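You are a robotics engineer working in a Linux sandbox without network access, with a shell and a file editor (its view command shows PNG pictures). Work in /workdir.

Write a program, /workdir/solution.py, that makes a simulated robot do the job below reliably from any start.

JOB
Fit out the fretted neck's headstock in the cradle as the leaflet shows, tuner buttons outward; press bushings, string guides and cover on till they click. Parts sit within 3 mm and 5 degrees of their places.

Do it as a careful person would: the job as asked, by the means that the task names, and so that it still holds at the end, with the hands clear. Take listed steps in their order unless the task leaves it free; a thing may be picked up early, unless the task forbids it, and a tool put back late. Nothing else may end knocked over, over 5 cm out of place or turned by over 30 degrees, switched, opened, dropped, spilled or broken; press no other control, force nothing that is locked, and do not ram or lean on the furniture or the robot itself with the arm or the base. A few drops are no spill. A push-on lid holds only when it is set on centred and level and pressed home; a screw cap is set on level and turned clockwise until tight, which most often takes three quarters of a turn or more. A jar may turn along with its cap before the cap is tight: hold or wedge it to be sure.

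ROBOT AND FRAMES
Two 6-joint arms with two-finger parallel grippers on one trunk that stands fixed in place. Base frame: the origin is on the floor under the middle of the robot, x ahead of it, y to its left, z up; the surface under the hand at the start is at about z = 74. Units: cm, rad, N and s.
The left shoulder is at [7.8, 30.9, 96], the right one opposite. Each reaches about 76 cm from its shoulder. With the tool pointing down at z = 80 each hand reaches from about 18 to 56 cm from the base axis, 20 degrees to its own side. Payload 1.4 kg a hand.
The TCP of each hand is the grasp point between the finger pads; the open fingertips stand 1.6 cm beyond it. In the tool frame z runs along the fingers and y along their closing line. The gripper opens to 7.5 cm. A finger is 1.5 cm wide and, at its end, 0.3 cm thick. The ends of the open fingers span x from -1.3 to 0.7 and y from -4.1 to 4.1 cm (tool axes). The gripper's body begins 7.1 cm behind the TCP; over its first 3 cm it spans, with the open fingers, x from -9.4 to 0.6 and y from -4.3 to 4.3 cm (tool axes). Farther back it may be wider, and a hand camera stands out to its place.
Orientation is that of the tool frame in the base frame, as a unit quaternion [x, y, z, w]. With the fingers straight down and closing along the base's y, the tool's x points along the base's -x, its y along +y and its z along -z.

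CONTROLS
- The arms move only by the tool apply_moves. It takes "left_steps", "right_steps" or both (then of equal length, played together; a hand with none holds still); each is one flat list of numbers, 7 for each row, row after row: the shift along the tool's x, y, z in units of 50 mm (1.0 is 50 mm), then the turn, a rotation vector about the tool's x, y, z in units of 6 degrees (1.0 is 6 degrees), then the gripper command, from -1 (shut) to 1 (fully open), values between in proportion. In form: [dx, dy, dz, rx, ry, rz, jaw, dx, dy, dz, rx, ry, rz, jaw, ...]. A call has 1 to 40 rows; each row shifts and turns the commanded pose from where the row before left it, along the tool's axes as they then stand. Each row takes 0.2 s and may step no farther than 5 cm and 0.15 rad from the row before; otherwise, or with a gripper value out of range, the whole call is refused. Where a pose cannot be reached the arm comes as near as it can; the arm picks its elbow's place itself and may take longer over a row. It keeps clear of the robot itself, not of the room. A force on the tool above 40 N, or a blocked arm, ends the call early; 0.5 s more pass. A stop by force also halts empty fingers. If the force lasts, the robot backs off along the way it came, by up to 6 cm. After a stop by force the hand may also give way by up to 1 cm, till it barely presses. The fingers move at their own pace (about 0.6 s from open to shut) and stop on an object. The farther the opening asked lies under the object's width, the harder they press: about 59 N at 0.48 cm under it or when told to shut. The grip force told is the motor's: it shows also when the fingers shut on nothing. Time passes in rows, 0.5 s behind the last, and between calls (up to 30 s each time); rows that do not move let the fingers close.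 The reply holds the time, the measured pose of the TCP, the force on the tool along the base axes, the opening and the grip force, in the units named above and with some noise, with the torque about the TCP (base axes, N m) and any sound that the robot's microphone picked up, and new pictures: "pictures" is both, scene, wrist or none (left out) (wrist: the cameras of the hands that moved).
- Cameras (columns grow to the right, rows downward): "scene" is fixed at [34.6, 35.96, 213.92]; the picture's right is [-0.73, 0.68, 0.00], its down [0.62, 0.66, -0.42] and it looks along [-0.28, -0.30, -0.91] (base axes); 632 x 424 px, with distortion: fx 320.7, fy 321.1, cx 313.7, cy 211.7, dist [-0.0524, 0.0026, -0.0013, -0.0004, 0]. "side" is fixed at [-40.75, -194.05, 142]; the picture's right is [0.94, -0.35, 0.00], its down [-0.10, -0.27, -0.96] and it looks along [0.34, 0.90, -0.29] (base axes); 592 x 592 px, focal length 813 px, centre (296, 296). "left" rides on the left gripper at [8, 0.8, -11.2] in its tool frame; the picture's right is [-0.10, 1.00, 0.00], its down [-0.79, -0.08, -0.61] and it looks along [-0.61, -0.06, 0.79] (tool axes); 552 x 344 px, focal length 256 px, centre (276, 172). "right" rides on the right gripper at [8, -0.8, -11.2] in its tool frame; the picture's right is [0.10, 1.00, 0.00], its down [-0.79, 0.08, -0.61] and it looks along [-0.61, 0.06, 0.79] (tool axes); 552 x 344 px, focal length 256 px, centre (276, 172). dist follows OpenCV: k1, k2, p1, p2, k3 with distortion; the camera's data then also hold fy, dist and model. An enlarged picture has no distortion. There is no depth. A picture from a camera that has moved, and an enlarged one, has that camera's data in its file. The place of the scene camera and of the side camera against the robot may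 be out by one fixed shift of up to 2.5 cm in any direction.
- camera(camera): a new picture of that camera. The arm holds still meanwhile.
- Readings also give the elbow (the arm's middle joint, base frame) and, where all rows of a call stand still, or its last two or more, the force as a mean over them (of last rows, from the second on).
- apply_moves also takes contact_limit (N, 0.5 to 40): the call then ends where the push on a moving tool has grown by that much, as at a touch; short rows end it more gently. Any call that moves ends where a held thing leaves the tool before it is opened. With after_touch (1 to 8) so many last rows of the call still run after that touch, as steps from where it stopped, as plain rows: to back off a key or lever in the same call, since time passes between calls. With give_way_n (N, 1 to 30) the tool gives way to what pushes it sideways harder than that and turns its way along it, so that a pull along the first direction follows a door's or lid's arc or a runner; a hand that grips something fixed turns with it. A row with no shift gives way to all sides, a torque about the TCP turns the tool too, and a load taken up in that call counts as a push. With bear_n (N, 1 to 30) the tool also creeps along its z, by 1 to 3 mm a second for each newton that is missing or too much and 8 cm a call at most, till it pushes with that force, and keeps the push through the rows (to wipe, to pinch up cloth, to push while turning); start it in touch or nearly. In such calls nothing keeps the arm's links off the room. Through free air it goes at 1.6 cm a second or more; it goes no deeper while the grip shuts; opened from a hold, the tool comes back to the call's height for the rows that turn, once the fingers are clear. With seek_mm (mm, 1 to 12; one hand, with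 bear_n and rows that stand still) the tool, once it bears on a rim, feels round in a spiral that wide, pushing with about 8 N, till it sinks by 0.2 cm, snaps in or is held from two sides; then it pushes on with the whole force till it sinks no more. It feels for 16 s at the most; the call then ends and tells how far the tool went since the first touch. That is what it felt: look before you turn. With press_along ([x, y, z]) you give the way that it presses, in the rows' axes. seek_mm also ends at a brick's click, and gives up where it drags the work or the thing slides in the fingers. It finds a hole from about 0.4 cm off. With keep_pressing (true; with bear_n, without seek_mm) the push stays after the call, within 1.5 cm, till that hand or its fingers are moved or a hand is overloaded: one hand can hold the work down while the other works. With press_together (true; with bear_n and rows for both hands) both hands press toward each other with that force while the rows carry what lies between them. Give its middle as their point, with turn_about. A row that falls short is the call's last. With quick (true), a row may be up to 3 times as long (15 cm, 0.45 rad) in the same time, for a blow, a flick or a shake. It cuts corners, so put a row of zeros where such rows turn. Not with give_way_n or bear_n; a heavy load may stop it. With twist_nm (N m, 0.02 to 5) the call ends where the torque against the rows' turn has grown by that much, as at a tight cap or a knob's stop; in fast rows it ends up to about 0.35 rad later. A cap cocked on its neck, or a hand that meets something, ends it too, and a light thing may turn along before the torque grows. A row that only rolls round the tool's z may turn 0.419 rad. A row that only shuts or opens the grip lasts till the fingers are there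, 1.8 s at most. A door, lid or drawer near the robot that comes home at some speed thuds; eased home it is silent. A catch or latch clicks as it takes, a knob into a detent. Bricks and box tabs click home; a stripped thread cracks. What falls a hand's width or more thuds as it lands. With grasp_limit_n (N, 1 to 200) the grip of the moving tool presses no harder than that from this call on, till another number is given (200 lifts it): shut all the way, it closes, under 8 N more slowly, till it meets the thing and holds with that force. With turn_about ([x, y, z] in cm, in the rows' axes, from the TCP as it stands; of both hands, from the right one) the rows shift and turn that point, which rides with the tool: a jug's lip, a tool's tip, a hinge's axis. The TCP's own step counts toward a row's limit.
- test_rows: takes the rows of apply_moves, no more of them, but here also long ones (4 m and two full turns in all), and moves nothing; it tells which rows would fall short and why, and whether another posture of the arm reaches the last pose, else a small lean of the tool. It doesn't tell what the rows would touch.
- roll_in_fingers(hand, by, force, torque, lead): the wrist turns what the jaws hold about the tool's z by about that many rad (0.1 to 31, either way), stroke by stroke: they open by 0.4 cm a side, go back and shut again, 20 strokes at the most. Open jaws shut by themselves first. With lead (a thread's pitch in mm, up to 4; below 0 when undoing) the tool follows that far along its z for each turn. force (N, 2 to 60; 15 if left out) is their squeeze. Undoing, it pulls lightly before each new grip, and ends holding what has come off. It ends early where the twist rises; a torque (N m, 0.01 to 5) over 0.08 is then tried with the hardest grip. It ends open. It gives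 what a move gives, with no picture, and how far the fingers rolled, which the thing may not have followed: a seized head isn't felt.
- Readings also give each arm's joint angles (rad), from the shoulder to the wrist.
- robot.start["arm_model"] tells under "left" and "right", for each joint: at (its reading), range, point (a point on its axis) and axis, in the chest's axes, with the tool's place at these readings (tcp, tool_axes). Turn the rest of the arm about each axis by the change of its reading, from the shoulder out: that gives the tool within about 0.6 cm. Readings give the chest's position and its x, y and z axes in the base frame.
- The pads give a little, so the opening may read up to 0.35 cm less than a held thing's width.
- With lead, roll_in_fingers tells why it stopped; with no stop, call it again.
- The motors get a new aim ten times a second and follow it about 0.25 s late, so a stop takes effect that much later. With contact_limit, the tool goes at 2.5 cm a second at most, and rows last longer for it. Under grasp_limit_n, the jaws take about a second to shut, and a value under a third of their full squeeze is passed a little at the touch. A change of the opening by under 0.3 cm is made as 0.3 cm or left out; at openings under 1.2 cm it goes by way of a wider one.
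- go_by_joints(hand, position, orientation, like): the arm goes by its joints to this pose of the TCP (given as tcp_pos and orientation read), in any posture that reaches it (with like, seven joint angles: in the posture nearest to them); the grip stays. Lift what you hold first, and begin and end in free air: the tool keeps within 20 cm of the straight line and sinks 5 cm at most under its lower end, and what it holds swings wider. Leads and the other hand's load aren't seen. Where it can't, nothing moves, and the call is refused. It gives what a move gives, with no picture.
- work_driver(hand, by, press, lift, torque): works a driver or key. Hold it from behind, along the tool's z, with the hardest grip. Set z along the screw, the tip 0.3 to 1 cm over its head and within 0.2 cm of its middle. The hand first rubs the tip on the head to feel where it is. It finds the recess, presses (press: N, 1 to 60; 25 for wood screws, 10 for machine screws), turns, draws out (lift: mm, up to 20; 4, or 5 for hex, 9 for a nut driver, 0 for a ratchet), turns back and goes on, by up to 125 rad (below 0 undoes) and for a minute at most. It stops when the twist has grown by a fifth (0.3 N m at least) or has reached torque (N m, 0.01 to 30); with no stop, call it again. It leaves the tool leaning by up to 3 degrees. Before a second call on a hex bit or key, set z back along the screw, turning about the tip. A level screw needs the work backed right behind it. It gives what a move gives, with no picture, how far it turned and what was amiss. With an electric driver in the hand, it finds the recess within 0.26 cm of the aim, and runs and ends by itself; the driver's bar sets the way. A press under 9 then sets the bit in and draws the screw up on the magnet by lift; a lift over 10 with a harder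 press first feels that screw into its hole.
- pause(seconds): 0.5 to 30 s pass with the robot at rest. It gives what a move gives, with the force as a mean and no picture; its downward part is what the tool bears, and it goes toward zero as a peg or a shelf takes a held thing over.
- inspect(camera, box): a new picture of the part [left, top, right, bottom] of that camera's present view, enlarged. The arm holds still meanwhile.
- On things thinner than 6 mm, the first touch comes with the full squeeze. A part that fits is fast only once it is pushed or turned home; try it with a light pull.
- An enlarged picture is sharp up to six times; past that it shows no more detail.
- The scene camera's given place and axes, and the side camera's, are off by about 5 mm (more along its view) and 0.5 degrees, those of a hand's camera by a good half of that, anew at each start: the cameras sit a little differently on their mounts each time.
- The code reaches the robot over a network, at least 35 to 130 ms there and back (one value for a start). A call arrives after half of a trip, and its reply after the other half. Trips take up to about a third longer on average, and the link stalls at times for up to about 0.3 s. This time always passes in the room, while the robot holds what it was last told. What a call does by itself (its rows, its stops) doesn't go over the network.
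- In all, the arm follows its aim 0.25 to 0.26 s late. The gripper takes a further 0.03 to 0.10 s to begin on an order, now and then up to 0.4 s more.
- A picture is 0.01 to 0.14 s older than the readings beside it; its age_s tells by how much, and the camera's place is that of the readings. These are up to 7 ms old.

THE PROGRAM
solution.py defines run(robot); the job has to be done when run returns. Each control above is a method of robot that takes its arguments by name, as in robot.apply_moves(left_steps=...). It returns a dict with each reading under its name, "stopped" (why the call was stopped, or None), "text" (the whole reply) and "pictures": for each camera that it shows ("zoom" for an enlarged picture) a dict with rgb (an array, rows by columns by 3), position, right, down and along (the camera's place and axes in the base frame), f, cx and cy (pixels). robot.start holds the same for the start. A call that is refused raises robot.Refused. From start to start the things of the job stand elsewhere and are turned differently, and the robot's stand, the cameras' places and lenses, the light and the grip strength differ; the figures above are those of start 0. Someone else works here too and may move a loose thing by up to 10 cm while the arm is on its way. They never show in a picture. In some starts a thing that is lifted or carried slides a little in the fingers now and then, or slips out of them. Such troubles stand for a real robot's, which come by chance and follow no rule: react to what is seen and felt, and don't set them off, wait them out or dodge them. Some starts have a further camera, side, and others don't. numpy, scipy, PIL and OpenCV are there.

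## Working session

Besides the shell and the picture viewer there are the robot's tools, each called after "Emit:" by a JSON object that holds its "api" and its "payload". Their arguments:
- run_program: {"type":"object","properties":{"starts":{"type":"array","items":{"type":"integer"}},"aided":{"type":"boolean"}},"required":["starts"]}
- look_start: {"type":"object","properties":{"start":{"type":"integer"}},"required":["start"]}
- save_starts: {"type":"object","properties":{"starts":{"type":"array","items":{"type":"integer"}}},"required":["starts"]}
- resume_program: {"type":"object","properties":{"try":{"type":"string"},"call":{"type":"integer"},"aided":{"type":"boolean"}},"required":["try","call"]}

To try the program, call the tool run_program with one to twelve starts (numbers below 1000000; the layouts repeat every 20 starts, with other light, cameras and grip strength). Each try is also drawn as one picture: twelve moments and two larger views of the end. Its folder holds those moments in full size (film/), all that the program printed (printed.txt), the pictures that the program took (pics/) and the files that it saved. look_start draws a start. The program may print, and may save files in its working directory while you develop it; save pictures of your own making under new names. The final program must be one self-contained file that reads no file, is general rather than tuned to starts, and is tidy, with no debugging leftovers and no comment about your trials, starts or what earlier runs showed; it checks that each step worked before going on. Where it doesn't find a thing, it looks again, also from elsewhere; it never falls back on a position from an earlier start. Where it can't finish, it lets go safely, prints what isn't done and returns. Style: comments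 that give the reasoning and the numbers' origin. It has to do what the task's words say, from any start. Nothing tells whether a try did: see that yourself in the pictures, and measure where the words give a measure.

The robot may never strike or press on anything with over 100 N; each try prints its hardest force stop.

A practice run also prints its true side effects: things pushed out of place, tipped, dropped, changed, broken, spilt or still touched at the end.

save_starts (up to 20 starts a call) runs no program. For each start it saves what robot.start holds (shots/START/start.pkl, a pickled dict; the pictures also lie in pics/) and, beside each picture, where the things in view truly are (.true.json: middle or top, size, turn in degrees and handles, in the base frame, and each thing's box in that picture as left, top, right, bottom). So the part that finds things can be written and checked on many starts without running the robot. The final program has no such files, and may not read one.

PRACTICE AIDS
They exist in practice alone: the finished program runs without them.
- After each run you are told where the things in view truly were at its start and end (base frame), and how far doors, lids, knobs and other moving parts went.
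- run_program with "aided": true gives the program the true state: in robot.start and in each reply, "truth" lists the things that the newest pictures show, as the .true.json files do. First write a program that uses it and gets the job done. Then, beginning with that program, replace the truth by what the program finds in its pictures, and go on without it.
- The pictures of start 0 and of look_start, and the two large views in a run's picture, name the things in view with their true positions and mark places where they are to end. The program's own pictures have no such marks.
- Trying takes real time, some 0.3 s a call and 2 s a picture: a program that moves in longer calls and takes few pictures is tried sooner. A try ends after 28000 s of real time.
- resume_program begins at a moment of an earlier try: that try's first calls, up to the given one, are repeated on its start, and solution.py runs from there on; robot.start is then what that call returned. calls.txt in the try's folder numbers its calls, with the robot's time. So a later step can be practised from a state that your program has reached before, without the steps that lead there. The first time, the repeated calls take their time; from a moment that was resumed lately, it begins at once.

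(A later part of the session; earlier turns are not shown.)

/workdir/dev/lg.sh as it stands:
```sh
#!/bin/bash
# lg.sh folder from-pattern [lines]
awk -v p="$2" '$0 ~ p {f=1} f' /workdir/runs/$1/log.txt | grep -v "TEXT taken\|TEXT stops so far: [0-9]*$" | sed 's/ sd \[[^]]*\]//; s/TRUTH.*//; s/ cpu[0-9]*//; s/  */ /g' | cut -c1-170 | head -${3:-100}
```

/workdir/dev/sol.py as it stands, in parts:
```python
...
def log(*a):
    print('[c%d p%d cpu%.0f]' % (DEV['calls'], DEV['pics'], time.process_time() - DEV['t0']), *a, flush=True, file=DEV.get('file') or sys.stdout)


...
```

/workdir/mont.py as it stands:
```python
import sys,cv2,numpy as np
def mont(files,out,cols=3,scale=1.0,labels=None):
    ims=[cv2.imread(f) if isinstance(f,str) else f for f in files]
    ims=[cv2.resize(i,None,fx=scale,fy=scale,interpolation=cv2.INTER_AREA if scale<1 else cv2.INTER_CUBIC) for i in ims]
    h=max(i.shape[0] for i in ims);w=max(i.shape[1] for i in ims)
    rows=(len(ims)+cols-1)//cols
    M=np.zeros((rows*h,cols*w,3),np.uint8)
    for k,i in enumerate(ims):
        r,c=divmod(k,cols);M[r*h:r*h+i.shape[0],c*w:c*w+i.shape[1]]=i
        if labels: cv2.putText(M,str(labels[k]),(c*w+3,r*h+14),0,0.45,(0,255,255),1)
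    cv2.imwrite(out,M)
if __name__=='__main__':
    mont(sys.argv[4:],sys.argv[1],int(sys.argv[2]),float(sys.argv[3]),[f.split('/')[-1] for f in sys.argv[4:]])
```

Emit:
{"api": "run_program", "payload": {"starts": [8,9,10,11,12,13,14,16], "aided": true}}

```text
start 8: the program ran to its end; ended at 2196 s after 1808 calls; force stops 0; side effects: hs tree1 is still touched; picture: runs/021_start8/film.png
truly, at the start (base frame, cm): fretted neck middle [33.6, -29.9, 75.3], turned -88.0 degrees; machine head middle [27.1, 20.7, 75.9], turned 49.0 degrees; machine head middle [24.3, -2.6, 75.9], turned -34.0 degrees; machine head middle [33.6, 14.9, 75.9], turned 95.0 degrees; machine head middle [38.3, 22.8, 75.9], turned -176.0 degrees; machine head middle [26.2, 11.5, 75.9], turned -70.0 degrees; machine head middle [23.5, 27.5, 75.9], turned 167.0 degrees; slotted bone nut middle [46.1, 30.5, 74.6], turned -63.0 degrees; tuner bushing middle [37.8, 8.4, 74.6], turned 16.0 degrees; tuner bushing middle [43.7, 20.9, 76.0], turned 146.0 degrees; tuner bushing middle [41.5, 30.5, 74.6], turned -3.0 degrees; tuner bushing middle [38.7, 14.7, 74.6], turned -117.0 degrees; tuner bushing middle [51.1, 30.5, 74.6], turned -22.0 degrees; tuner bushing middle [29.5, 30.5, 74.6], turned 133.0 degrees; string guide middle [33.5, 7.3, 74.6], turned 140.0 degrees; string guide middle [32.1, 23.2, 74.6], turned 16.0 degrees
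truly, at the end (base frame, cm): fretted neck middle [47.9, -22.4, 78.4], turned -90.0 degrees; machine head middle [44.3, 1.8, 77.9], turned 90.0 degrees; machine head middle [51.5, 5.6, 77.9], turned -90.0 degrees; machine head middle [44.3, 5.6, 77.9], turned 90.0 degrees; machine head middle [44.3, -2.0, 77.9], turned 90.0 degrees; machine head middle [51.5, -2.0, 77.9], turned -90.0 degrees; machine head middle [51.5, 1.8, 77.9], turned -90.0 degrees; slotted bone nut middle [46.1, 30.5, 74.6], turned -63.0 degrees; tuner bushing middle [45.5, 5.7, 78.3], turned 35.0 degrees; tuner bushing middle [45.5, 1.9, 78.3], turned 116.0 degrees; tuner bushing middle [50.3, 1.9, 78.3], turned -32.0 degrees; tuner bushing middle [50.3, 5.7, 78.3], turned -132.0 degrees; tuner bushing middle [45.5, -1.9, 78.3], turned -79.0 degrees; tuner bushing middle [50.3, -1.9, 78.3], turned 20.0 degrees; string guide middle [33.5, 7.3, 74.6], turned 140.0 degrees; string guide middle [49.7, 0.3, 83.0], turned -165.0 degrees
Setback: no clear way for the right arm
Setback: no clear way for the right arm
Setback: the neck is not in its seat
Setback: the string guide did not go in
Setback: the string guide cannot be set down as it is held
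Setback: the string guide cannot be set down as it is held
Setback: the string guide cannot be set down as it is held
Setback: the string guide cannot be set down as it is held
Setback: the string guide cannot be set down as it is held
Setback: the string guide cannot be set down as it is held
Setback: the string guide cannot be set down as it is held
stopped by limit Counter({'string guide': 2, 'cover': 1, 'nut': 1})
1808 575

start 9: the program ran to its end; ended at 3414 s after 2882 calls; force stops 0; side effects: hs tuner5 is still touched; picture: runs/021_start9/film.png
truly, at the start (base frame, cm): fretted neck middle [34.2, -29.5, 75.3], turned -88.0 degrees; machine head middle [30.0, 23.7, 75.9], turned -106.0 degrees; machine head middle [27.4, 14.0, 75.9], turned 97.0 degrees; machine head middle [39.9, 35.2, 75.9], turned -170.0 degrees; machine head middle [31.4, 35.9, 75.9], turned -117.0 degrees; machine head middle [35.2, 11.0, 75.9], turned -141.0 degrees; machine head middle [53.6, 36.2, 75.9], turned 176.0 degrees; slotted bone nut middle [24.4, 23.0, 74.6], turned -29.0 degrees; tuner bushing middle [25.4, -2.7, 74.6], turned 57.0 degrees; tuner bushing middle [48.9, 22.8, 76.0], turned 124.0 degrees; tuner bushing middle [38.5, 6.0, 74.6], turned 140.0 degrees; tuner bushing middle [30.8, 28.5, 74.6], turned -94.0 degrees; tuner bushing middle [38.4, 29.0, 74.6], turned 2.0 degrees; tuner bushing middle [55.0, 24.4, 76.0], turned -117.0 degrees; string guide middle [45.2, 34.2, 74.6], turned 86.0 degrees; string guide middle [32.7, 18.1, 74.6], turned -83.0 degrees
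truly, at the end (base frame, cm): fretted neck middle [34.2, -29.4, 75.3], turned -88.0 degrees; machine head middle [51.4, 6.9, 77.9], turned -90.0 degrees; machine head middle [44.1, 10.6, 77.9], turned 90.0 degrees; machine head middle [44.1, 6.7, 77.9], turned 91.0 degrees; machine head middle [44.2, 3.0, 77.9], turned 90.0 degrees; machine head middle [51.3, 10.6, 77.9], turned -90.0 degrees; machine head middle [50.9, 5.0, 79.3], turned -86.0 degrees; slotted bone nut middle [24.4, 23.0, 74.6], turned -29.0 degrees; tuner bushing middle [25.4, -2.7, 74.6], turned 57.0 degrees; tuner bushing middle [48.9, 22.8, 76.0], turned 124.0 degrees; tuner bushing middle [38.5, 6.0, 74.6], turned 140.0 degrees; tuner bushing middle [30.8, 28.5, 74.6], turned -94.0 degrees; tuner bushing middle [38.4, 29.0, 74.6], turned 2.0 degrees; tuner bushing middle [55.0, 24.4, 76.0], turned -117.0 degrees; string guide middle [45.2, 34.2, 74.6], turned 86.0 degrees; string guide middle [32.7, 18.1, 74.6], turned -83.0 degrees
Setback: the left arm fell short
Setback: no clear way for the right arm
Setback: the machine head is not where it was
Setback: no clear way for the right arm
Setback: the fingers missed the machine head
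Setback: the machine head is not where it was
Setback: the left arm fell short
Setback: no clear way for the right arm
Setback: the left arm fell short
Setback: the left arm fell short
Setback: the left arm fell short
stopped by limit Counter({'bushing': 6, 'machine head': 2, 'string guide': 2, 'neck': 1, 'cover': 1, 'nut': 1})
2875 928

start 10: the program ran to its end; ended at 1987 s after 1715 calls; force stops 1, the hardest at 40 N; side effects: none; picture: runs/021_start10/film.png
truly, at the start (base frame, cm): fretted neck middle [36.1, -29.5, 75.2], turned -90.0 degrees; machine head middle [40.7, 10.9, 75.9], turned -50.0 degrees; machine head middle [32.1, 22.0, 75.9], turned -77.0 degrees; machine head middle [33.7, 14.0, 75.9], turned 27.0 degrees; machine head middle [41.8, 22.5, 75.9], turned 5.0 degrees; machine head middle [30.9, 31.3, 75.9], turned 0.0 degrees; machine head middle [46.5, 31.3, 75.9], turned 31.0 degrees; slotted bone nut middle [42.4, 3.2, 74.6], turned -174.0 degrees; tuner bushing middle [37.3, 21.0, 74.6], turned 174.0 degrees; tuner bushing middle [55.0, 29.6, 74.6], turned 162.0 degrees; tuner bushing middle [35.4, 28.3, 74.6], turned -24.0 degrees; tuner bushing middle [51.4, 31.2, 74.6], turned -33.0 degrees; tuner bushing middle [57.9, 33.9, 74.6], turned 33.0 degrees; tuner bushing middle [32.4, 7.1, 74.6], turned 55.0 degrees; string guide middle [34.2, 33.9, 74.6], turned -113.0 degrees; string guide middle [28.7, 2.1, 74.6], turned -57.0 degrees
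truly, at the end (base frame, cm): fretted neck middle [52.8, -22.6, 78.4], turned -90.0 degrees; machine head middle [56.5, -2.1, 77.9], turned -90.0 degrees; machine head middle [56.5, 5.5, 77.9], turned -90.0 degrees; machine head middle [49.3, 5.6, 77.9], turned 90.0 degrees; machine head middle [49.3, -2.0, 77.9], turned 90.0 degrees; machine head middle [56.5, 1.7, 77.9], turned -90.0 degrees; machine head middle [49.3, 1.8, 77.9], turned 90.0 degrees; slotted bone nut middle [53.1, -7.6, 79.6], turned 90.0 degrees; tuner bushing middle [55.3, -2.1, 78.3], turned 162.0 degrees; tuner bushing middle [50.5, 5.5, 78.3], turned 131.0 degrees; tuner bushing middle [55.3, 1.7, 78.3], turned -57.0 degrees; tuner bushing middle [50.5, 1.7, 78.3], turned -42.0 degrees; tuner bushing middle [55.3, 5.5, 78.3], turned 1.0 degrees; tuner bushing middle [50.5, -2.1, 78.3], turned 44.0 degrees; string guide middle [54.1, -0.2, 78.6], turned -166.0 degrees; string guide middle [51.7, -0.2, 78.6], turned -166.0 degrees
Setback: the right arm: stopped in row 4 (right hand): the force on the tool passed its limit at 40 N (the readings are from after the stop); the commanded pose is now the measured one
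Setback: the nut is not where it was
All parts are fitted.
1715 519

start 11: the program ran to its end; ended at 2556 s after 2093 calls; force stops 0; side effects: none; picture: runs/021_start11/film.png
truly, at the start (base frame, cm): fretted neck middle [25.1, -30.9, 75.3], turned -87.0 degrees; machine head middle [23.9, 23.2, 75.9], turned 11.0 degrees; machine head middle [21.8, 5.1, 75.9], turned -112.0 degrees; machine head middle [29.9, 18.3, 75.9], turned -103.0 degrees; machine head middle [28.8, 30.2, 75.9], turned 167.0 degrees; machine head middle [30.6, 24.7, 75.9], turned -73.0 degrees; machine head middle [30.3, 13.3, 75.9], turned -93.0 degrees; slotted bone nut middle [40.6, 30.7, 74.6], turned -108.0 degrees; tuner bushing middle [37.5, 20.6, 76.0], turned -45.0 degrees; tuner bushing middle [45.6, 14.3, 74.6], turned -153.0 degrees; tuner bushing middle [50.4, 29.6, 74.6], turned 175.0 degrees; tuner bushing middle [36.0, 30.8, 74.6], turned 30.0 degrees; tuner bushing middle [29.2, 3.8, 74.6], turned -12.0 degrees; tuner bushing middle [45.9, 28.2, 74.6], turned 102.0 degrees; truss rod cover middle [20.2, 13.2, 74.6], turned 95.0 degrees; bushing block middle [44.2, 21.0, 75.1], turned -90.0 degrees
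truly, at the end (base frame, cm): fretted neck middle [42.8, -22.6, 78.4], turned -90.0 degrees; machine head middle [39.2, -2.0, 77.9], turned 89.0 degrees; machine head middle [46.4, 1.8, 77.9], turned -89.0 degrees; machine head middle [46.4, 5.5, 77.9], turned -90.0 degrees; slotted bone nut middle [40.6, 30.7, 74.6], turned -108.0 degrees; tuner bushing middle [45.2, 5.5, 78.3], turned -93.0 degrees; tuner bushing middle [45.2, -2.1, 78.3], turned -114.0 degrees; tuner bushing middle [40.4, -2.1, 78.3], turned 129.0 degrees; tuner bushing middle [40.4, 5.5, 78.3], turned -21.0 degrees; tuner bushing middle [45.2, 1.7, 78.3], turned 66.0 degrees; truss rod cover middle [20.2, 13.2, 74.6], turned 95.0 degrees; neck cradle middle [42.8, -23.0, 76.2], turned -90.0 degrees; bushing block middle [44.2, 21.0, 75.1], turned -90.0 degrees; leaflet middle [60.9, 9.5, 88.3], turned -90.0 degrees
Setback: the machine head is not where it was
Setback: the machine head is not where it was
Setback: the string guide is not where it was
Setback: the fingers missed the string guide
Setback: the fingers missed the string guide
Setback: the fingers missed the string guide
Setback: the fingers missed the string guide
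Setback: the fingers missed the string guide
Setback: the fingers missed the string guide
Setback: the fingers missed the string guide
Setback: the string guide is not where it was
stopped by limit Counter({'string guide': 1, 'cover': 1, 'nut': 1})
2089 586

start 12: the program ran to its end; ended at 1334 s after 988 calls; force stops 0; side effects: none; picture: runs/021_start12/film.png
truly, at the start (base frame, cm): fretted neck middle [35.8, -41.0, 75.3], turned -91.0 degrees; machine head middle [40.9, 0.9, 75.9], turned 55.0 degrees; machine head middle [34.2, -2.8, 75.9], turned 97.0 degrees; machine head middle [36.3, 13.7, 75.9], turned 177.0 degrees; machine head middle [32.4, 21.5, 75.9], turned -97.0 degrees; machine head middle [41.4, 17.3, 75.9], turned -119.0 degrees; machine head middle [36.5, 7.9, 75.9], turned -100.0 degrees; slotted bone nut middle [36.9, 28.2, 74.6], turned 139.0 degrees; tuner bushing middle [42.1, 27.5, 74.6], turned -139.0 degrees; tuner bushing middle [49.2, 25.3, 74.6], turned -69.0 degrees; tuner bushing middle [54.4, 25.1, 74.6], turned 164.0 degrees; tuner bushing middle [52.3, 9.1, 74.6], turned 64.0 degrees; tuner bushing middle [58.1, 26.0, 74.6], turned 6.0 degrees; tuner bushing middle [41.4, 12.4, 74.6], turned 37.0 degrees; string guide middle [40.0, -4.6, 74.6], turned 43.0 degrees; string guide middle [39.6, 24.0, 74.6], turned -166.0 degrees
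truly, at the end (base frame, cm): fretted neck middle [36.4, -41.1, 75.3], turned -91.0 degrees; machine head middle [49.3, -3.2, 77.9], turned 90.0 degrees; machine head middle [49.2, -6.9, 77.9], turned 90.0 degrees; machine head middle [49.3, 0.6, 77.9], turned 90.0 degrees; machine head middle [56.5, 0.6, 77.9], turned -90.0 degrees; machine head middle [56.5, -3.2, 77.9], turned -90.0 degrees; machine head middle [56.5, -7.0, 77.9], turned -90.0 degrees; slotted bone nut middle [36.9, 28.2, 74.6], turned 139.0 degrees; tuner bushing middle [42.1, 27.5, 74.6], turned -139.0 degrees; tuner bushing middle [49.2, 25.3, 74.6], turned -69.0 degrees; tuner bushing middle [54.4, 25.1, 74.6], turned 164.0 degrees; tuner bushing middle [52.3, 9.1, 74.6], turned 64.0 degrees; tuner bushing middle [58.1, 26.0, 74.6], turned 6.0 degrees; tuner bushing middle [41.4, 12.4, 74.6], turned 37.0 degrees; string guide middle [40.0, -4.6, 74.6], turned 43.0 degrees; string guide middle [39.6, 24.0, 74.6], turned -166.0 degrees
Setback: the machine head is not where it was
Setback: the machine head is not where it was
Setback: the machine head is not where it was
Setback: the machine head is not where it was
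Setback: the machine head is not where it was
Setback: the neck stuck on its way in
Setback: the machine head is not where it was
Setback: the machine head is not where it was
Setback: the machine head is not where it was
Setback: the machine head is not where it was
Setback: the machine head is not where it was
stopped by limit Counter({'machine head': 6, 'bushing': 6, 'string guide': 2, 'neck': 1, 'cover': 1, 'nut': 1})
988 332

start 13: the program ran to its end; ended at 969 s after 742 calls; force stops 0; side effects: none; picture: runs/021_start13/film.png
truly, at the start (base frame, cm): fretted neck middle [44.3, -30.0, 75.3], turned -88.0 degrees; machine head middle [62.9, 34.7, 75.9], turned -166.0 degrees; machine head middle [34.7, 24.7, 75.9], turned -76.0 degrees; machine head middle [34.6, 35.2, 75.9], turned -71.0 degrees; machine head middle [46.9, 31.6, 75.9], turned 173.0 degrees; machine head middle [46.1, 24.8, 75.9], turned 132.0 degrees; machine head middle [40.4, 20.1, 75.9], turned -3.0 degrees; slotted bone nut middle [55.5, 35.6, 74.6], turned 16.0 degrees; tuner bushing middle [44.9, 16.6, 74.6], turned -75.0 degrees; tuner bushing middle [36.1, 14.9, 74.6], turned 50.0 degrees; tuner bushing middle [41.9, 33.8, 74.6], turned -105.0 degrees; tuner bushing middle [35.4, 8.3, 74.6], turned 20.0 degrees; tuner bushing middle [41.2, 15.1, 74.6], turned 92.0 degrees; tuner bushing middle [41.9, 8.5, 74.6], turned -51.0 degrees; string guide middle [47.9, 38.4, 74.6], turned -77.0 degrees; string guide middle [40.4, 26.9, 74.6], turned 99.0 degrees
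truly, at the end (base frame, cm): fretted neck middle [44.3, -30.0, 75.3], turned -88.0 degrees; machine head middle [62.9, 34.7, 75.9], turned -166.0 degrees; machine head middle [34.7, 24.7, 75.9], turned -76.0 degrees; machine head middle [34.6, 35.2, 75.9], turned -71.0 degrees; machine head middle [46.9, 31.6, 75.9], turned 173.0 degrees; machine head middle [46.9, 11.1, 75.9], turned 83.0 degrees; machine head middle [40.4, 20.1, 75.9], turned -3.0 degrees; slotted bone nut middle [55.5, 35.6, 74.6], turned 16.0 degrees; tuner bushing middle [44.9, 16.6, 74.6], turned -75.0 degrees; tuner bushing middle [36.1, 14.9, 74.6], turned 50.0 degrees; tuner bushing middle [41.9, 33.8, 74.6], turned -105.0 degrees; tuner bushing middle [35.4, 8.3, 74.6], turned 20.0 degrees; tuner bushing middle [41.2, 15.1, 74.6], turned 92.0 degrees; tuner bushing middle [41.9, 8.5, 74.6], turned -51.0 degrees; string guide middle [47.9, 38.4, 74.6], turned -77.0 degrees; string guide middle [40.4, 26.9, 74.6], turned 99.0 degrees
Setback: the machine head is not where it was
Setback: the machine head is not where it was
Setback: the machine head is not where it was
Setback: the machine head did not go in
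Setback: the machine head is not where it was
Setback: the machine head is not where it was
Setback: the machine head is not where it was
Setback: the machine head is not where it was
Setback: the machine head is not where it was
Setback: the machine head is not where it was
Setback: the machine head is not where it was
stopped by limit Counter({'machine head': 6, 'bushing': 6, 'string guide': 2, 'neck': 1, 'cover': 1, 'nut': 1})
742 320

start 14: the program ran to its end; ended at 1268 s after 1007 calls; force stops 0; side effects: none; picture: runs/021_start14/film.png
truly, at the start (base frame, cm): fretted neck middle [38.7, -21.7, 75.3], turned -89.0 degrees; machine head middle [30.7, 38.0, 75.9], turned 118.0 degrees; machine head middle [37.4, 40.7, 75.9], turned -17.0 degrees; machine head middle [38.8, 16.8, 75.9], turned 11.0 degrees; machine head middle [37.5, 33.9, 75.9], turned -63.0 degrees; machine head middle [42.4, 26.6, 75.9], turned 89.0 degrees; machine head middle [34.2, 26.7, 75.9], turned 4.0 degrees; slotted bone nut middle [40.8, 21.8, 74.6], turned 114.0 degrees; tuner bushing middle [33.6, 16.5, 74.6], turned -152.0 degrees; tuner bushing middle [58.6, 42.0, 74.6], turned -95.0 degrees; tuner bushing middle [42.5, 33.6, 74.6], turned 128.0 degrees; tuner bushing middle [42.0, 41.1, 74.6], turned 28.0 degrees; tuner bushing middle [47.8, 24.6, 74.6], turned -40.0 degrees; tuner bushing middle [33.1, 42.4, 74.6], turned 27.0 degrees; string guide middle [46.5, 40.0, 74.6], turned 96.0 degrees; string guide middle [30.2, 31.0, 74.6], turned -64.0 degrees
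truly, at the end (base frame, cm): fretted neck middle [52.8, -12.5, 78.4], turned -90.0 degrees; machine head middle [49.2, 15.6, 77.9], turned 89.0 degrees; machine head middle [56.4, 11.8, 77.9], turned -91.0 degrees; machine head middle [49.2, 8.0, 77.9], turned 90.0 degrees; machine head middle [56.4, 15.6, 77.9], turned -90.0 degrees; machine head middle [49.2, 11.8, 77.9], turned 90.0 degrees; machine head middle [56.4, 8.0, 77.9], turned -90.0 degrees; slotted bone nut middle [40.8, 21.8, 74.6], turned 114.0 degrees; tuner bushing middle [33.6, 16.5, 74.6], turned -152.0 degrees; tuner bushing middle [42.5, 33.6, 74.6], turned 128.0 degrees; tuner bushing middle [50.4, 11.8, 78.3], turned 4.0 degrees; tuner bushing middle [47.8, 24.6, 74.6], turned -40.0 degrees; tuner bushing middle [50.4, 15.6, 78.3], turned -28.0 degrees; string guide middle [30.2, 31.0, 74.6], turned -64.0 degrees; truss rod cover middle [60.6, 24.3, 74.7], turned -128.0 degrees; neck cradle middle [52.8, -13.0, 76.2], turned -90.0 degrees
Setback: the machine head is not where it was
Setback: something holds the left arm back
Setback: something holds the left arm back
Setback: something holds the left arm back
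Setback: something holds the left arm back
Setback: something holds the left arm back
Setback: something holds the left arm back
Setback: something holds the left arm back
Setback: something holds the left arm back
Setback: something holds the left arm back
Setback: something holds the left arm back
stopped by limit Counter({'bushing': 4, 'string guide': 2, 'cover': 1, 'nut': 1})
1007 322

start 16: the program ran to its end; ended at 767 s after 573 calls; force stops 0; side effects: none; picture: runs/021_start16/film.png
truly, at the start (base frame, cm): fretted neck middle [43.3, -26.2, 75.3], turned -94.0 degrees; machine head middle [47.6, 29.1, 75.9], turned -45.0 degrees; machine head middle [50.4, 38.5, 75.9], turned -95.0 degrees; machine head middle [41.3, 16.1, 75.9], turned -73.0 degrees; machine head middle [61.6, 37.5, 75.9], turned -44.0 degrees; machine head middle [41.1, 29.9, 75.9], turned -7.0 degrees; machine head middle [46.6, 22.1, 75.9], turned 121.0 degrees; slotted bone nut middle [38.0, 10.4, 74.6], turned -145.0 degrees; tuner bushing middle [51.9, 22.8, 76.0], turned 145.0 degrees; tuner bushing middle [61.7, 29.2, 76.0], turned 105.0 degrees; tuner bushing middle [33.8, 35.6, 74.6], turned 148.0 degrees; tuner bushing middle [36.7, 20.5, 74.6], turned -66.0 degrees; tuner bushing middle [41.7, 24.0, 74.6], turned -73.0 degrees; tuner bushing middle [40.8, 36.4, 74.6], turned 73.0 degrees; string guide middle [48.8, 34.8, 74.6], turned -153.0 degrees; string guide middle [59.7, 18.5, 74.6], turned 5.0 degrees
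truly, at the end (base frame, cm): fretted neck middle [43.3, -26.2, 75.3], turned -94.0 degrees; machine head middle [47.6, 29.1, 75.9], turned -45.0 degrees; machine head middle [50.4, 38.5, 75.9], turned -95.0 degrees; machine head middle [41.3, 16.1, 75.9], turned -73.0 degrees; machine head middle [61.6, 37.5, 75.9], turned -44.0 degrees; machine head middle [41.1, 29.9, 75.9], turned -7.0 degrees; machine head middle [55.2, -1.2, 78.0], turned 104.0 degrees; slotted bone nut middle [38.0, 10.4, 74.6], turned -145.0 degrees; tuner bushing middle [51.9, 22.8, 76.0], turned 145.0 degrees; tuner bushing middle [61.7, 29.2, 76.0], turned 105.0 degrees; tuner bushing middle [36.7, 20.5, 74.6], turned -66.0 degrees; tuner bushing middle [41.7, 24.0, 74.6], turned -73.0 degrees; tuner bushing middle [40.8, 36.4, 74.6], turned 73.0 degrees; string guide middle [59.7, 18.5, 74.6], turned 5.0 degrees; truss rod cover middle [56.7, 21.9, 76.0], turned 14.0 degrees; neck cradle middle [57.8, -18.0, 76.2], turned -90.0 degrees
Setback: the machine head is not where it was
Setback: the machine head is not where it was
Setback: the machine head is not where it was
Setback: the machine head is not where it was
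Setback: the machine head is not where it was
Setback: the machine head is not where it was
Setback: the machine head is not where it was
Setback: the machine head is not where it was
Setback: the machine head is not where it was
Setback: the machine head is not where it was
Setback: the machine head is not in its seat
stopped by limit Counter({'machine head': 6, 'bushing': 6, 'string guide': 2, 'neck': 1, 'cover': 1, 'nut': 1})
573 287
```

```bash
cd /workdir && for s in 8 9 10 11 12 13 14 16; do echo == $s; grep -E "SETBACK|HALT|failed" runs/021_start$s/log.txt | cut -c1-130 | awk '{ $1=""; $2=""; $3=""; print }' | sed 's/s0\.[0-9]* n[0-9]* z[0-9.]*//; s/\[.*//' | sort | uniq -c | sort -rn | head -8; done
```

```text
== 8
     25    failed machine head left 
      8    failed machine head right 
      7    SETBACK the string guide cannot be set down as it is held
      2    SETBACK no clear way for the right arm
      1    failed neck left 
      1    SETBACK the string guide did not go in
      1    SETBACK the neck is not in its seat 
== 9
    112    failed machine head left 
      5    SETBACK the left arm fell short
      3    SETBACK no clear way for the right arm
      2    SETBACK the machine head is not where it was 
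      1    failed machine head right 
      1    SETBACK the fingers missed the machine head 
== 10
     13    failed machine head left 
      4    failed string guide left 
      4    failed fingers right 
      4    failed fingers left 
      3    failed machine head right 
      2    failed nut right 
      1    failed neck left 
      1    SETBACK the nut is not where it was 
== 11
     11    failed machine head left 
      7    SETBACK the left arm fell short
      7    SETBACK the fingers missed the string guide 
      2    failed fingers right 
      2    SETBACK the string guide is not where it was 
      2    SETBACK the machine head is not where it was 
      1    failed string guide right 
      1    HALT the left arm: stopped in row 4 (left hand): the arm was blocked (hand on something outside); the commanded
== 12
     23    failed machine head left 
     10    SETBACK the machine head is not where it was 
      1    failed neck left 
      1    SETBACK the neck stuck on its way in
== 13
     25    failed machine head right 
     10    SETBACK the machine head is not where it was 
      1    SETBACK the machine head did not go in
== 14
     23    failed machine head left 
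     10    HALT something holds the left arm back
      2    HALT the left arm: stopped in row 4 (left hand): the arm was blocked (hand on something outside); the commanded
      1    failed machine head right 
      1    SETBACK the machine head is not where it was 
== 16
     10    SETBACK the machine head is not where it was 
      7    failed machine head right 
      1    SETBACK the machine head is not in its seat 
```

View /workdir/runs/021_start10/film.png

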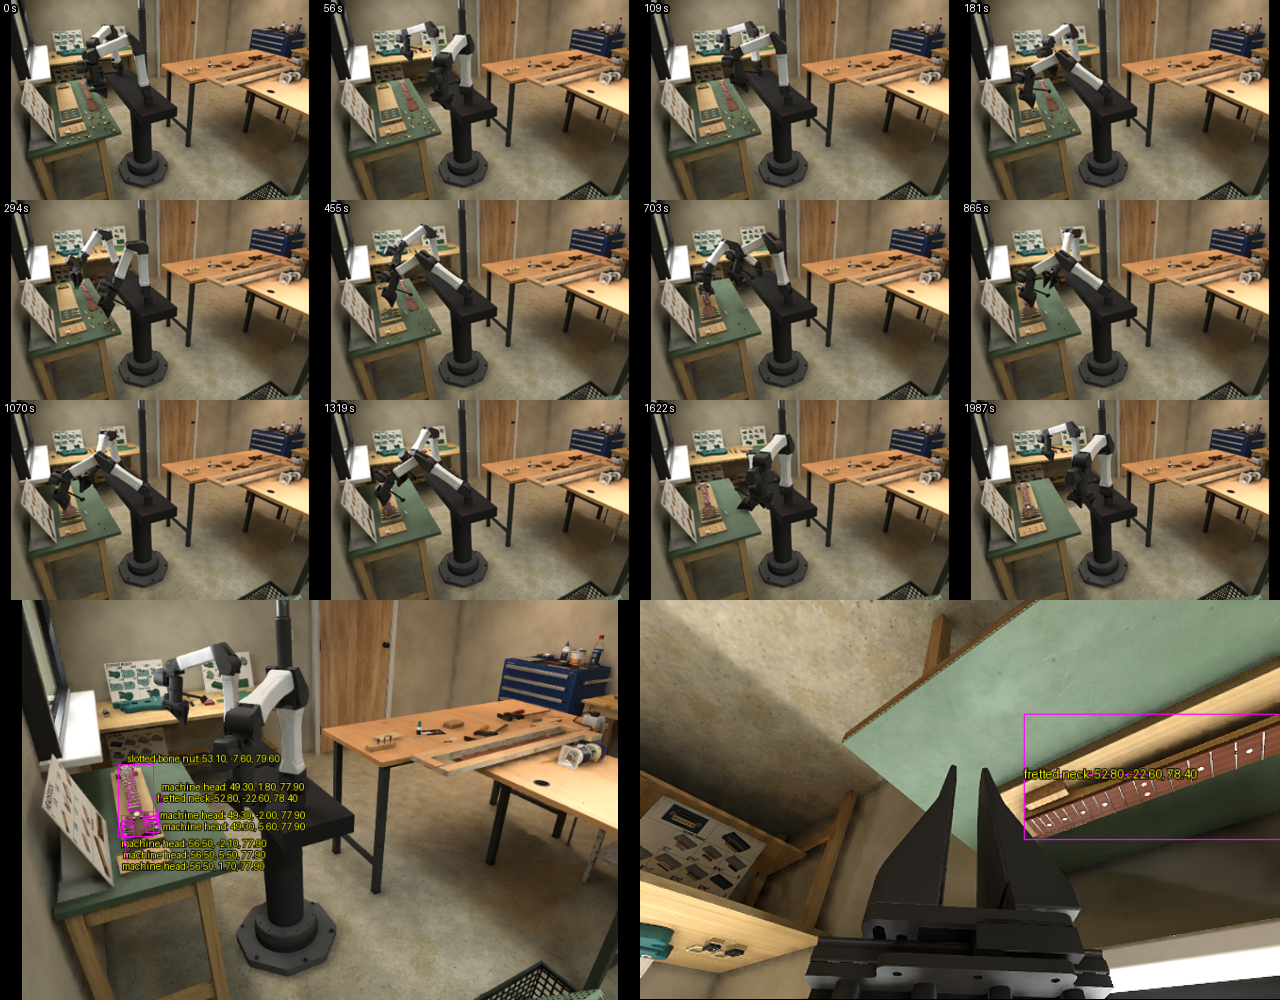

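```bash
cd /workdir && dev/lg.sh 021_start10 "PLAN string guide" 400 | grep -v "move \|creep\|CHECKPOINT\|grip" | cut -c1-140 | head -175
```

```text
[c1197 p387] PLAN string guide [34.7 34.8 74.6] left cost 7.3 hold 0 yaw 69 pitch -15 open 2.2 STOPOVER [33.7 16.5 74.2]
[c1198 p387] TEXT stops so far: 1, the hardest at 40 N
[c1200 p387] TEXT stops so far: 1, the hardest at 40 N
[c1201 p387] TEXT stops so far: 1, the hardest at 40 N
[c1202 p388] confirm [34.59 34.88 74.59] in tool [-1.17 -0.05 4.9 ] 
[c1203 p388] TEXT stops so far: 1, the hardest at 40 N
[c1204 p388] TEXT stops so far: 1, the hardest at 40 N
[c1205 p388] TEXT stops so far: 1, the hardest at 40 N
[c1206 p388] TEXT stops so far: 1, the hardest at 40 N
[c1207 p389] confirm [34.59 34.89 74.6 ] in tool [-0.34 0.04 2.7 ] 
[c1208 p389] TEXT stops so far: 1, the hardest at 40 N
[c1209 p390] confirm [34.58 34.88 74.6 ] in tool [0.23 0.19 1.44] 
[c1210 p390] TEXT stops so far: 1, the hardest at 40 N
[c1211 p390] TEXT stops so far: 1, the hardest at 40 N
[c1212 p390] TEXT stops so far: 1, the hardest at 40 N
[c1213 p391] confirm [34.58 34.91 74.6 ] in tool [-0.03 -0.03 1.38] 
[c1214 p391] TEXT stops so far: 1, the hardest at 40 N
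[c1215 p391] TEXT stops so far: 1, the hardest at 40 N
[c1216 p392] held [-0.07 -0.01 1.24] tilt 84.4
[c1218 p392] TEXT stops so far: 1, the hardest at 40 N
[c1219 p392] TEXT stops so far: 1, the hardest at 40 N
[c1220 p392] TEXT stops so far: 1, the hardest at 40 N
[c1221 p393] held [-0.03 -0.01 1.17] tilt 68.1
[c1222 p393] TEXT stops so far: 1, the hardest at 40 N
[c1223 p393] TEXT stops so far: 1, the hardest at 40 N
[c1224 p393] TEXT stops so far: 1, the hardest at 40 N
[c1225 p393] TEXT stops so far: 1, the hardest at 40 N
[c1226 p393] TEXT stops so far: 1, the hardest at 40 N
[c1227 p393] TEXT stops so far: 1, the hardest at 40 N
[c1228 p393] TEXT stops so far: 1, the hardest at 40 N
[c1229 p393] TEXT stops so far: 1, the hardest at 40 N
[c1230 p393] TEXT stops so far: 1, the hardest at 40 N
[c1230 p393] push 0.5 0 [ 0.2 11.8 2.6 -14.3 -0. 0.2] got [ 2.8 2.8 1.4 -0.3 0.8 -0.7] tcp [-0.103 -0.005 -0.087] in 5
[c1230 p393] let go
[c1231 p393] TEXT stops so far: 1, the hardest at 40 N
[c1232 p393] TEXT stops so far: 1, the hardest at 40 N
[c1232 p393] PLAN string guide [33.6 15.4 74.6] left cost 2.6 hold 0 yaw -80 pitch -35 open 2.2 seat [-1.9 -1.2 0.6]
[c1233 p393] TEXT stops so far: 1, the hardest at 40 N
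[c1235 p393] TEXT stops so far: 1, the hardest at 40 N
[c1237 p393] TEXT stops so far: 1, the hardest at 40 N
[c1238 p394] confirm [33.3 15.41 74.63] in tool [-2.33 -0.18 4.82] 
[c1239 p394] TEXT stops so far: 1, the hardest at 40 N
[c1240 p394] TEXT stops so far: 1, the hardest at 40 N
[c1241 p394] TEXT stops so far: 1, the hardest at 40 N
[c1242 p394] TEXT stops so far: 1, the hardest at 40 N
[c1243 p395] confirm [33.33 15.41 74.64] in tool [-0.89 0.24 2.49] 
[c1244 p395] TEXT stops so far: 1, the hardest at 40 N
[c1245 p396] confirm [33.33 15.4 74.65] in tool [-0.13 0.1 1.28] 
[c1246 p396] TEXT stops so far: 1, the hardest at 40 N
[c1247 p396] TEXT stops so far: 1, the hardest at 40 N
[c1248 p396] TEXT stops so far: 1, the hardest at 40 N
[c1249 p396] TEXT stops so far: 1, the hardest at 40 N
[c1250 p396] TEXT stops so far: 1, the hardest at 40 N
[c1251 p397] confirm [33.35 15.38 74.65] in tool [-0.15 0.04 1.3 ] 
[c1252 p397] TEXT stops so far: 1, the hardest at 40 N
[c1253 p397] TEXT stops so far: 1, the hardest at 40 N
[c1254 p398] held [-0.13 0.01 1.17] tilt 68.5
[c1254 p398] INSERT string guide [-1.9 -1.2 0.6]
[c1256 p398] TEXT stops so far: 1, the hardest at 40 N
[c1257 p398] TEXT stops so far: 1, the hardest at 40 N
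[c1258 p398] TEXT stops so far: 1, the hardest at 40 N
[c1260 p398] TEXT stops so far: 1, the hardest at 40 N
[c1260 p398] watch from [ 43.3 -24.9 90.7] worker eye [44. 7.8 87.1] [54.24 1.2 82.12] lean32
[c1262 p400] observe xy [-0.077 -0.008] h 2.229 tilt 0.5 turn 0.0 
[c1263 p400] TEXT stops so far: 1, the hardest at 40 N
[c1265 p402] observe xy [ 0.005 -0.069] h 1.278 tilt 0.2 turn 0.0 
[c1266 p402] TEXT stops so far: 1, the hardest at 40 N
[c1267 p402] TEXT stops so far: 1, the hardest at 40 N
[c1268 p402] TEXT stops so far: 1, the hardest at 40 N
[c1269 p402] TEXT stops so far: 1, the hardest at 40 N
[c1270 p402] TEXT stops so far: 1, the hardest at 40 N
[c1271 p402] TEXT stops so far: 1, the hardest at 40 N
[c1272 p402] TEXT stops so far: 1, the hardest at 40 N
[c1274 p404] observe xy [0.264 0.044] h 1.356 tilt 1.0 turn 0.0 
[c1275 p404] TEXT stops so far: 1, the hardest at 40 N
[c1276 p404] TEXT stops so far: 1, the hardest at 40 N
[c1277 p404] TEXT stops so far: 1, the hardest at 40 N
[c1278 p404] TEXT stops so far: 1, the hardest at 40 N
[c1280 p406] observe xy [ 0.189 -0.081] h 1.355 tilt 0.5 turn 0.0 
[c1281 p406] TEXT stops so far: 1, the hardest at 40 N
[c1282 p406] TEXT stops so far: 1, the hardest at 40 N
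[c1283 p406] TEXT stops so far: 1, the hardest at 40 N
[c1283 p406] push 2.0 0 [ 0. 16.4 0. -0. -0. 0. ] got [-0.5 13.6 0.2 -0.1 -1.1 0.5] tcp [-0.171 0.1 -0.739] in 3
[c1285 p408] observe xy [-0. 0.028] h 0.619 tilt 0.8 turn 0.0 
[c1286 p408] TEXT stops so far: 1, the hardest at 40 N
[c1287 p408] TEXT stops so far: 1, the hardest at 40 N
[c1288 p408] TEXT stops so far: 1, the hardest at 40 N
[c1289 p408] TEXT stops so far: 1, the hardest at 40 N
[c1289 p408] push 4.0 0.0 [ -4.1 5.7 22.5 -35. -14.2 -0.6] got [ -2.1 -0.8 20.5 -31.1 -4.8 -0.3] tcp [ 0.096 -0.003 -0.33 ] in 4
[c1291 p410] observe xy [ 0.071 -0.053] h 0.302 tilt 0.8 turn 0.0 
[c1291 p410] let go
[c1292 p410] TEXT stops so far: 1, the hardest at 40 N
[c1293 p410] TEXT stops so far: 1, the hardest at 40 N
[c1295 p412] sound string guide [-1.9 -1.2] 0.56 xy [ 0.002 -0.007] h 0.172 tilt 1.0 turn 0.0 
[c1295 p412] CHECK string guide not yet
[c1295 p412] PRESS string guide
[c1296 p412] TEXT stops so far: 1, the hardest at 40 N
[c1298 p412] TEXT stops so far: 1, the hardest at 40 N
[c1299 p412] TEXT stops so far: 1, the hardest at 40 N
[c1299 p412] watch from [ 43.4 -24.9 90.6] worker eye [44.2 8. 86.6] [54.51 1.14 82.1 ] lean35
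[c1302 p414] TEXT stops so far: 1, the hardest at 40 N
[c1303 p414] TEXT stops so far: 1, the hardest at 40 N
[c1304 p414] TEXT stops so far: 1, the hardest at 40 N
[c1305 p414] TEXT stops so far: 1, the hardest at 40 N
[c1306 p415] failed fingers left s0.13 n110 z0.6
[c1308 p416] TEXT stops so far: 1, the hardest at 40 N
[c1309 p416] TEXT stops so far: 1, the hardest at 40 N
[c1310 p416] TEXT stops so far: 1, the hardest at 40 N
[c1311 p417] failed fingers left s0.11 n111 z0.8
[c1313 p418] TEXT stops so far: 1, the hardest at 40 N
[c1314 p418] TEXT stops so far: 1, the hardest at 40 N
[c1315 p418] TEXT stops so far: 1, the hardest at 40 N
[c1316 p418] TEXT stops so far: 1, the hardest at 40 N
[c1317 p418] TEXT stops so far: 1, the hardest at 40 N
[c1317 p418] push 1.0 0 [ 0. 14.8 0. -0. -0. 0. ] got [ 0.6 10.4 -0.4 -2.2 0.4 0.1] tcp [-0.075 0.02 -0.525] in 5
[c1318 p418] TEXT stops so far: 1, the hardest at 40 N
[c1319 p418] TEXT stops so far: 1, the hardest at 40 N
[c1319 p418] push 2.0 0 [ 0.1 5.5 4.6 -10.1 0. 0.1] got [ 0.8 -0.2 5.2 -14.4 -0.2 0.2] tcp [ 0.117 -0.124 -0.012] in 2
[c1320 p418] TEXT stops so far: 1, the hardest at 40 N
[c1320 p418] bear 8 got [ 0.7 3.3 4. -0.4 -0.2 -2. ] tcp [-0.12 0.033 -0.251] in 1 F [-2.2, 2.1, 10.6] clicks 5
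[c1321 p418] TEXT heard: snap / stops so far: 1, the hardest at 40 N
[c1321 p418] bear 14 got [ 1.1 2.3 7.2 -8.3 1. 0.2] tcp [-0.072 -0.001 -0.275] in 1 F [-3.0, 2.9, 19.4] clicks 6
[c1322 p418] TEXT stops so far: 1, the hardest at 40 N
[c1323 p418] TEXT stops so far: 1, the hardest at 40 N
[c1323 p418] pressed left True
[c1325 p420] sound string guide [-1.9 -1.2] 0.56 xy [ 0.021 -0.017] h 0.045 tilt 0.3 turn 0.0 
[c1325 p420] CHECK string guide done
[c1325 p420] PLAN string guide [29.4 2.9 74.6] left cost 7.5 hold 0 yaw -56 pitch 15 open 2.2 STOPOVER [35. -0.4 74.2]
[c1326 p420] TEXT stops so far: 1, the hardest at 40 N
[c1328 p420] TEXT stops so far: 1, the hardest at 40 N
[c1329 p421] confirm [29.4 2.84 74.59] in tool [1.31 0.03 5.14] 
[c1330 p421] TEXT stops so far: 1, the hardest at 40 N
[c1331 p421] TEXT stops so far: 1, the hardest at 40 N
[c1332 p421] TEXT stops so far: 1, the hardest at 40 N
[c1333 p422] confirm [29.4 2.85 74.6 ] in tool [0.46 0.08 2.51] 
[c1334 p422] TEXT stops so far: 1, the hardest at 40 N
[c1335 p423] confirm [29.41 2.87 74.61] in tool [0.15 0.07 1.18] 
[c1336 p423] TEXT stops so far: 1, the hardest at 40 N
[c1337 p423] TEXT stops so far: 1, the hardest at 40 N
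[c1338 p423] TEXT stops so far: 1, the hardest at 40 N
[c1339 p423] TEXT stops so far: 1, the hardest at 40 N
[c1340 p423] TEXT stops so far: 1, the hardest at 40 N
[c1341 p423] TEXT stops so far: 1, the hardest at 40 N
[c1342 p423] TEXT stops so far: 1, the hardest at 40 N
[c1343 p423] TEXT stops so far: 1, the hardest at 40 N
[c1344 p424] confirm [29.39 2.88 74.61] in tool [ 0.06 -0.07 1.17] 
[c1345 p424] TEXT stops so far: 1, the hardest at 40 N
[c1346 p424] TEXT stops so far: 1, the hardest at 40 N
[c1347 p424] TEXT stops so far: 1, the hardest at 40 N
[c1348 p424] TEXT stops so far: 1, the hardest at 40 N
[c1349 p424] TEXT stops so far: 1, the hardest at 40 N
[c1350 p424] TEXT stops so far: 1, the hardest at 40 N
[c1351 p424] TEXT stops so far: 1, the hardest at 40 N
[c1352 p424] TEXT stops so far: 1, the hardest at 40 N
[c1353 p425] confirm [29.37 2.86 74.62] in tool [ 0.14 -0.13 1.3 ] 
[c1354 p425] TEXT stops so far: 1, the hardest at 40 N
[c1355 p425] TEXT stops so far: 1, the hardest at 40 N
[c1356 p425] TEXT stops so far: 1, the hardest at 40 N
[c1357 p425] TEXT stops so far: 1, the hardest at 40 N
[c1358 p425] TEXT stops so far: 1, the hardest at 40 N
[c1359 p425] TEXT stops so far: 1, the hardest at 40 N
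[c1360 p425] TEXT stops so far: 1, the hardest at 40 N
[c1361 p425] TEXT stops so far: 1, the hardest at 40 N
[c1362 p426] held [0.3 0.01 1.32] tilt 90.4
[c1364 p426] TEXT stops so far: 1, the hardest at 40 N
[c1366 p426] TEXT stops so far: 1, the hardest at 40 N
[c1367 p427] held [0.33 0.01 1.27] tilt 69.3
[c1368 p427] TEXT stops so far: 1, the hardest at 40 N
[c1369 p427] TEXT stops so far: 1, the hardest at 40 N
[c1370 p427] TEXT stops so far: 1, the hardest at 40 N
[c1371 p427] TEXT stops so far: 1, the hardest at 40 N
[c1372 p427] TEXT stops so far: 1, the hardest at 40 N
[c1373 p427] TEXT stops so far: 1, the hardest at 40 N
[c1373 p427] push 0.5 0 [ 0.2 10.3 3.8 -14.1 -0. 0.2] got [ 2.3 3.6 1.5 -4.2 1.3 0.6] tcp [-0.076 -0.027 -0.195] in 5
[c1373 p427] let go
```

```bash
cd /workdir && cat > dev/lg.sh <<'EOF'
#!/bin/bash
# lg.sh folder from-pattern [lines] [exclude-pattern]
awk -v p="$2" '$0 ~ p {f=1} f' /workdir/runs/$1/log.txt | grep -v "TEXT taken\|TEXT stops so far\|CHECKPOINT\|TEXT heard: snap" | grep -v "${4:-XXXX}" | sed 's/ sd \[[^]]*\]//; s/TRUTH.*//; s/ cpu[0-9]*//; s/  */ /g; s/\[c[0-9]* \(p[0-9]*\)\]/\1/; s/\[ /[/g; s/ turn 0.0//; s/machine head/MH/g' | cut -c1-150 | head -${3:-100}
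EOF
dev/lg.sh 021_start10 "c1373 p427" 150 "move \|creep\|grip\|confirm\|watch\|let go"
```

```text
p427 push 0.5 0 [0.2 10.3 3.8 -14.1 -0. 0.2] got [2.3 3.6 1.5 -4.2 1.3 0.6] tcp [-0.076 -0.027 -0.195] in 5
p427 PLAN string guide [34.1 0.2 74.6] right cost 2.9 hold 0 yaw -220 pitch -35 open 2.2 seat [-1.9 1.2 0.6]
p433 held [-0.08 -0.01 1.19] tilt 68.2
p433 INSERT string guide [-1.9 1.2 0.6]
p435 failed string guide left s0.21 n110 z1.5
p435 observe xy [-0.092 -0.245] h 1.964 tilt 0.5 
p437 observe xy [-0.107 -0.094] h 0.953 tilt 0.2 
p439 failed string guide left s0.19 n116 z1.9
p439 observe xy [0.141 0.107] h 1.083 tilt 0.9 
p441 failed string guide left s0.19 n92 z1.6
p441 observe xy [0.161 -0.03 ] h 1.088 tilt 1.0 
p443 observe xy [0.059 0.222] h 1.061 tilt 1.2 
p445 failed string guide left s0.20 n101 z1.6
p445 observe xy [0.056 0.152] h 1.063 tilt 1.0 
p445 push 2.0 0 [0. 10.8 0. -0. 0. -0. ] got [0.4 11.6 -1.4 -2.5 2.4 0.2] tcp [-0.037 -0.103 -0.54 ] in 3
p447 observe xy [-0.141 -0.09 ] h 0.602 tilt 0.1 
p447 push 4.0 0.0 [1. 16.5 -1.2 -17. 4.4 4.4] got [4.4 6.5 0.6 -8.5 13.4 10.7] tcp [0.073 -0.005 -0.287] in 5
p449 observe xy [-0.028 -0.094] h 0.299 tilt 0.4 
p451 sound string guide [-1.9 1.2] 0.54 xy [0.044 -0.033] h 0.133 tilt 0.8 
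p451 CHECK string guide not yet
p451 PRESS string guide
p454 failed fingers right s0.06 n106 z0.4
p456 failed fingers right s0.10 n105 z1.0
p458 failed fingers right s0.11 n105 z0.7
p460 failed fingers right s0.11 n105 z1.0
p461 push 1.0 0 [0. 10.1 0. 0. 0. -0. ] got [0.7 7.9 -1.2 0.6 -0. -0.5] tcp [-0.087 -0.04 -0.378] in 2
p461 push 2.0 0 [0. 3.9 3.9 -7.8 0. 0. ] got [-0.4 2.5 1.5 -7.4 -0.3 0.6] tcp [0.099 -0.009 -0.113] in 5
p461 bear 8 got [-0.5 1.3 1.5 6.1 -0.5 -0.8] tcp [-0.123 -0.184 -0.129] in 1 F [-3.7, -1.4, 12.1] clicks 1
p461 bear 14 got [0.5 1.2 3.8 0.6 -0.7 -0.7] tcp [-0.134 -0.095 -0.175] in 1 F [-1.9, -1.8, 19.9] clicks 2
p461 pressed right True
p463 sound string guide [-1.9 1.2] 0.56 xy [0.017 0.01 ] h 0.048 tilt 0.5 
p463 CHECK string guide done
p463 REVIEW string guide
p463 seats DDDDDDDDDDDDDDD--
p463 PLAN cover [57.2 25.3 76.1] left cost 4.1 hold 1 yaw 62 pitch 35 open 4.4 seat [-5.3 0. 0.7]
p468 held [0.49 -0.01 1.35] tilt 0.6
p468 INSERT cover [-5.3 0. 0.7]
p470 observe xy [-0.151 0.281] h 1.750 tilt 0.2 turn 0.1 
p472 observe xy [0.106 0.028] h 0.953 tilt 0.1 turn 0.5 
p474 observe xy [0.077 -0.019] h 0.952 tilt 0.3 turn 0.5 
p474 push 2.0 0 [0. 11. 0. -0. 0. 0.] got [-0.1 17.1 -1.2 -6.1 1.5 0.1] tcp [-0.047 0.065 -0.848] in 3
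p476 observe xy [0.011 0.018] h 0.140 tilt 0.2 turn 0.1 
p478 sound cover [-5.3 0. ] 0.93 xy [0.045 -0.007] h 0.106 tilt 0.5 turn 0.1 
p478 CHECK cover not yet
p478 PRESS cover
p481 failed fingers left s0.13 n111 z0.7
p483 failed fingers left s0.13 n110 z0.8
p484 push 1.0 0 [0. 8.5 0. -0. -0. 0. ] got [0.4 3.3 0.2 -1.8 0.4 0.2] tcp [-0.008 0.004 -0.165] in 5
p484 push 2.0 0 [0.1 5.6 5. -10.6 0.1 0.1] got [1.4 -0.1 3.4 -6.5 -0. 0.4] tcp [0. -0.091 -0.041] in 5
p484 bear 8 got [0.1 1.8 4.1 1.1 -3. -2.2] tcp [-0.12 0.061 -0.201] in 1 F [-0.4, -0.7, 11.0] clicks 6
p484 bear 14 got [0.9 2.9 4.8 -2.1 -2. -1.8] tcp [-0.142 0.029 -0.304] in 1 F [-3.6, 2.0, 19.0] clicks 7
p484 pressed left True
p486 sound cover [-5.3 0. ] 0.86 xy [0.037 -0.014] h -0.002 tilt 0.6 turn 0.2 
p486 CHECK cover done
p486 REVIEW cover
p486 seats DDDDDDDDDDDDDDDD-
p486 PLAN nut [43.4 4. 74.6] right cost 2.5 hold 0 yaw 97 pitch 25 open 1.6 seat [-9.3 0. 1.9]
p487 failed MH right s0.25 n65 z1.3
p492 held [0.26 -0. 1.54] tilt 0.8
p492 INSERT nut [-9.3 0. 1.9]
p494 observe xy [-0.373 0.128] h 2.081 tilt 1.0 turn 0.5 
p496 observe xy [0.006 -0.047] h 0.785 tilt 0.1 
p498 observe xy [0.075 0.115] h 0.843 tilt 0.6 turn 0.1 
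p500 observe xy [0.103 0.075] h 0.855 tilt 0.6 turn 0.1 
p500 push 2.0 0 [0. 12.3 0. -0. 0. 0. ] got [0.6 7.9 3.1 -1.1 -0.5 -0.2] tcp [-0.159 -0.084 -0.487] in 2
p502 observe xy [-0.037 -0.005] h 0.312 tilt 0.6 turn 0.2 
p502 push 4.0 0.0 [3.5 5.5 7.6 -14.3 11.5 2.9] got [4.3 0.2 10.4 -18.5 8.9 3.5] tcp [0.11 0.078 -0.206] in 2
p504 observe xy [0.205 -0.002] h 0.106 tilt 0.2 
p504 push 4.0 0.0 [1.8 -1.2 9.7 -4.1 0.4 2.3] got [0.1 -4.2 8.2 -4.8 -0.1 2.8] tcp [-0.059 -0.019 -0. ] in 2
p506 observe xy [0.161 0.063] h 0.124 tilt 0.3 
p506 push 4.0 0.008 [1.4 1.1 6.3 -1.8 3.1 0.9] got [-1. 2. 1.4 -0. 1.2 -0.1] tcp [-0.021 -0.111 -0.139] in 2
p508 observe xy [0.18 0.024] h 0.050 tilt 0.3 turn 0.1 
p510 sound nut [-9.3 0. ] 0.77 xy [0.164 0.058] h 0.044 tilt 0.8 turn 0.3 
p510 CHECK nut done
p510 REVIEW nut
p512 failed nut right s0.18 n111 z2.4
p512 sound nut [-9.3 0. ] 0.65 xy [-0.43 0.027] h -0.056 tilt 3.4 turn 31.4 
p512 seats DDDDDDDDDDDDDDDD-
p512 PLAN nut [53.4 -6.5 79.5] left cost 10.8 hold 1 yaw -58 pitch 35 open 5.3 STOPOVER [34. 7.9 74. ]
p513 failed neck left s0.78 n248 z7.9
p513 failed MH left s0.35 n24 z0.5
p513 SETBACK the nut is not where it was [53.425 -6.548 79.47 ]
p513 RECOVER [53.425 -6.548 79.47 ]
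p514 follow_up block [54.33 21.51 73.98]
p514 REVIEW nut
p516 sound nut [-9.3 0. ] 0.80 xy [0.111 0.138] h 0.153 tilt 0.9 turn 0.2 
p516 seats DDDDDDDDDDDDDDDDD
p517 failed nut right s0.30 n54 z2.0
p517 REVIEW nut
p519 sound nut [-9.3 0. ] 0.79 xy [0.203 0.059] h 0.043 tilt 1.1 
p519 seats DDDDDDDDDDDDDDDDD
```

```bash
cd /workdir && python3 mont.py v/a.png 3 0.6 runs/021_start10/ov/{454,458,439,510,511,512,513,518,519}.jpg
```

```text
(no output)
```

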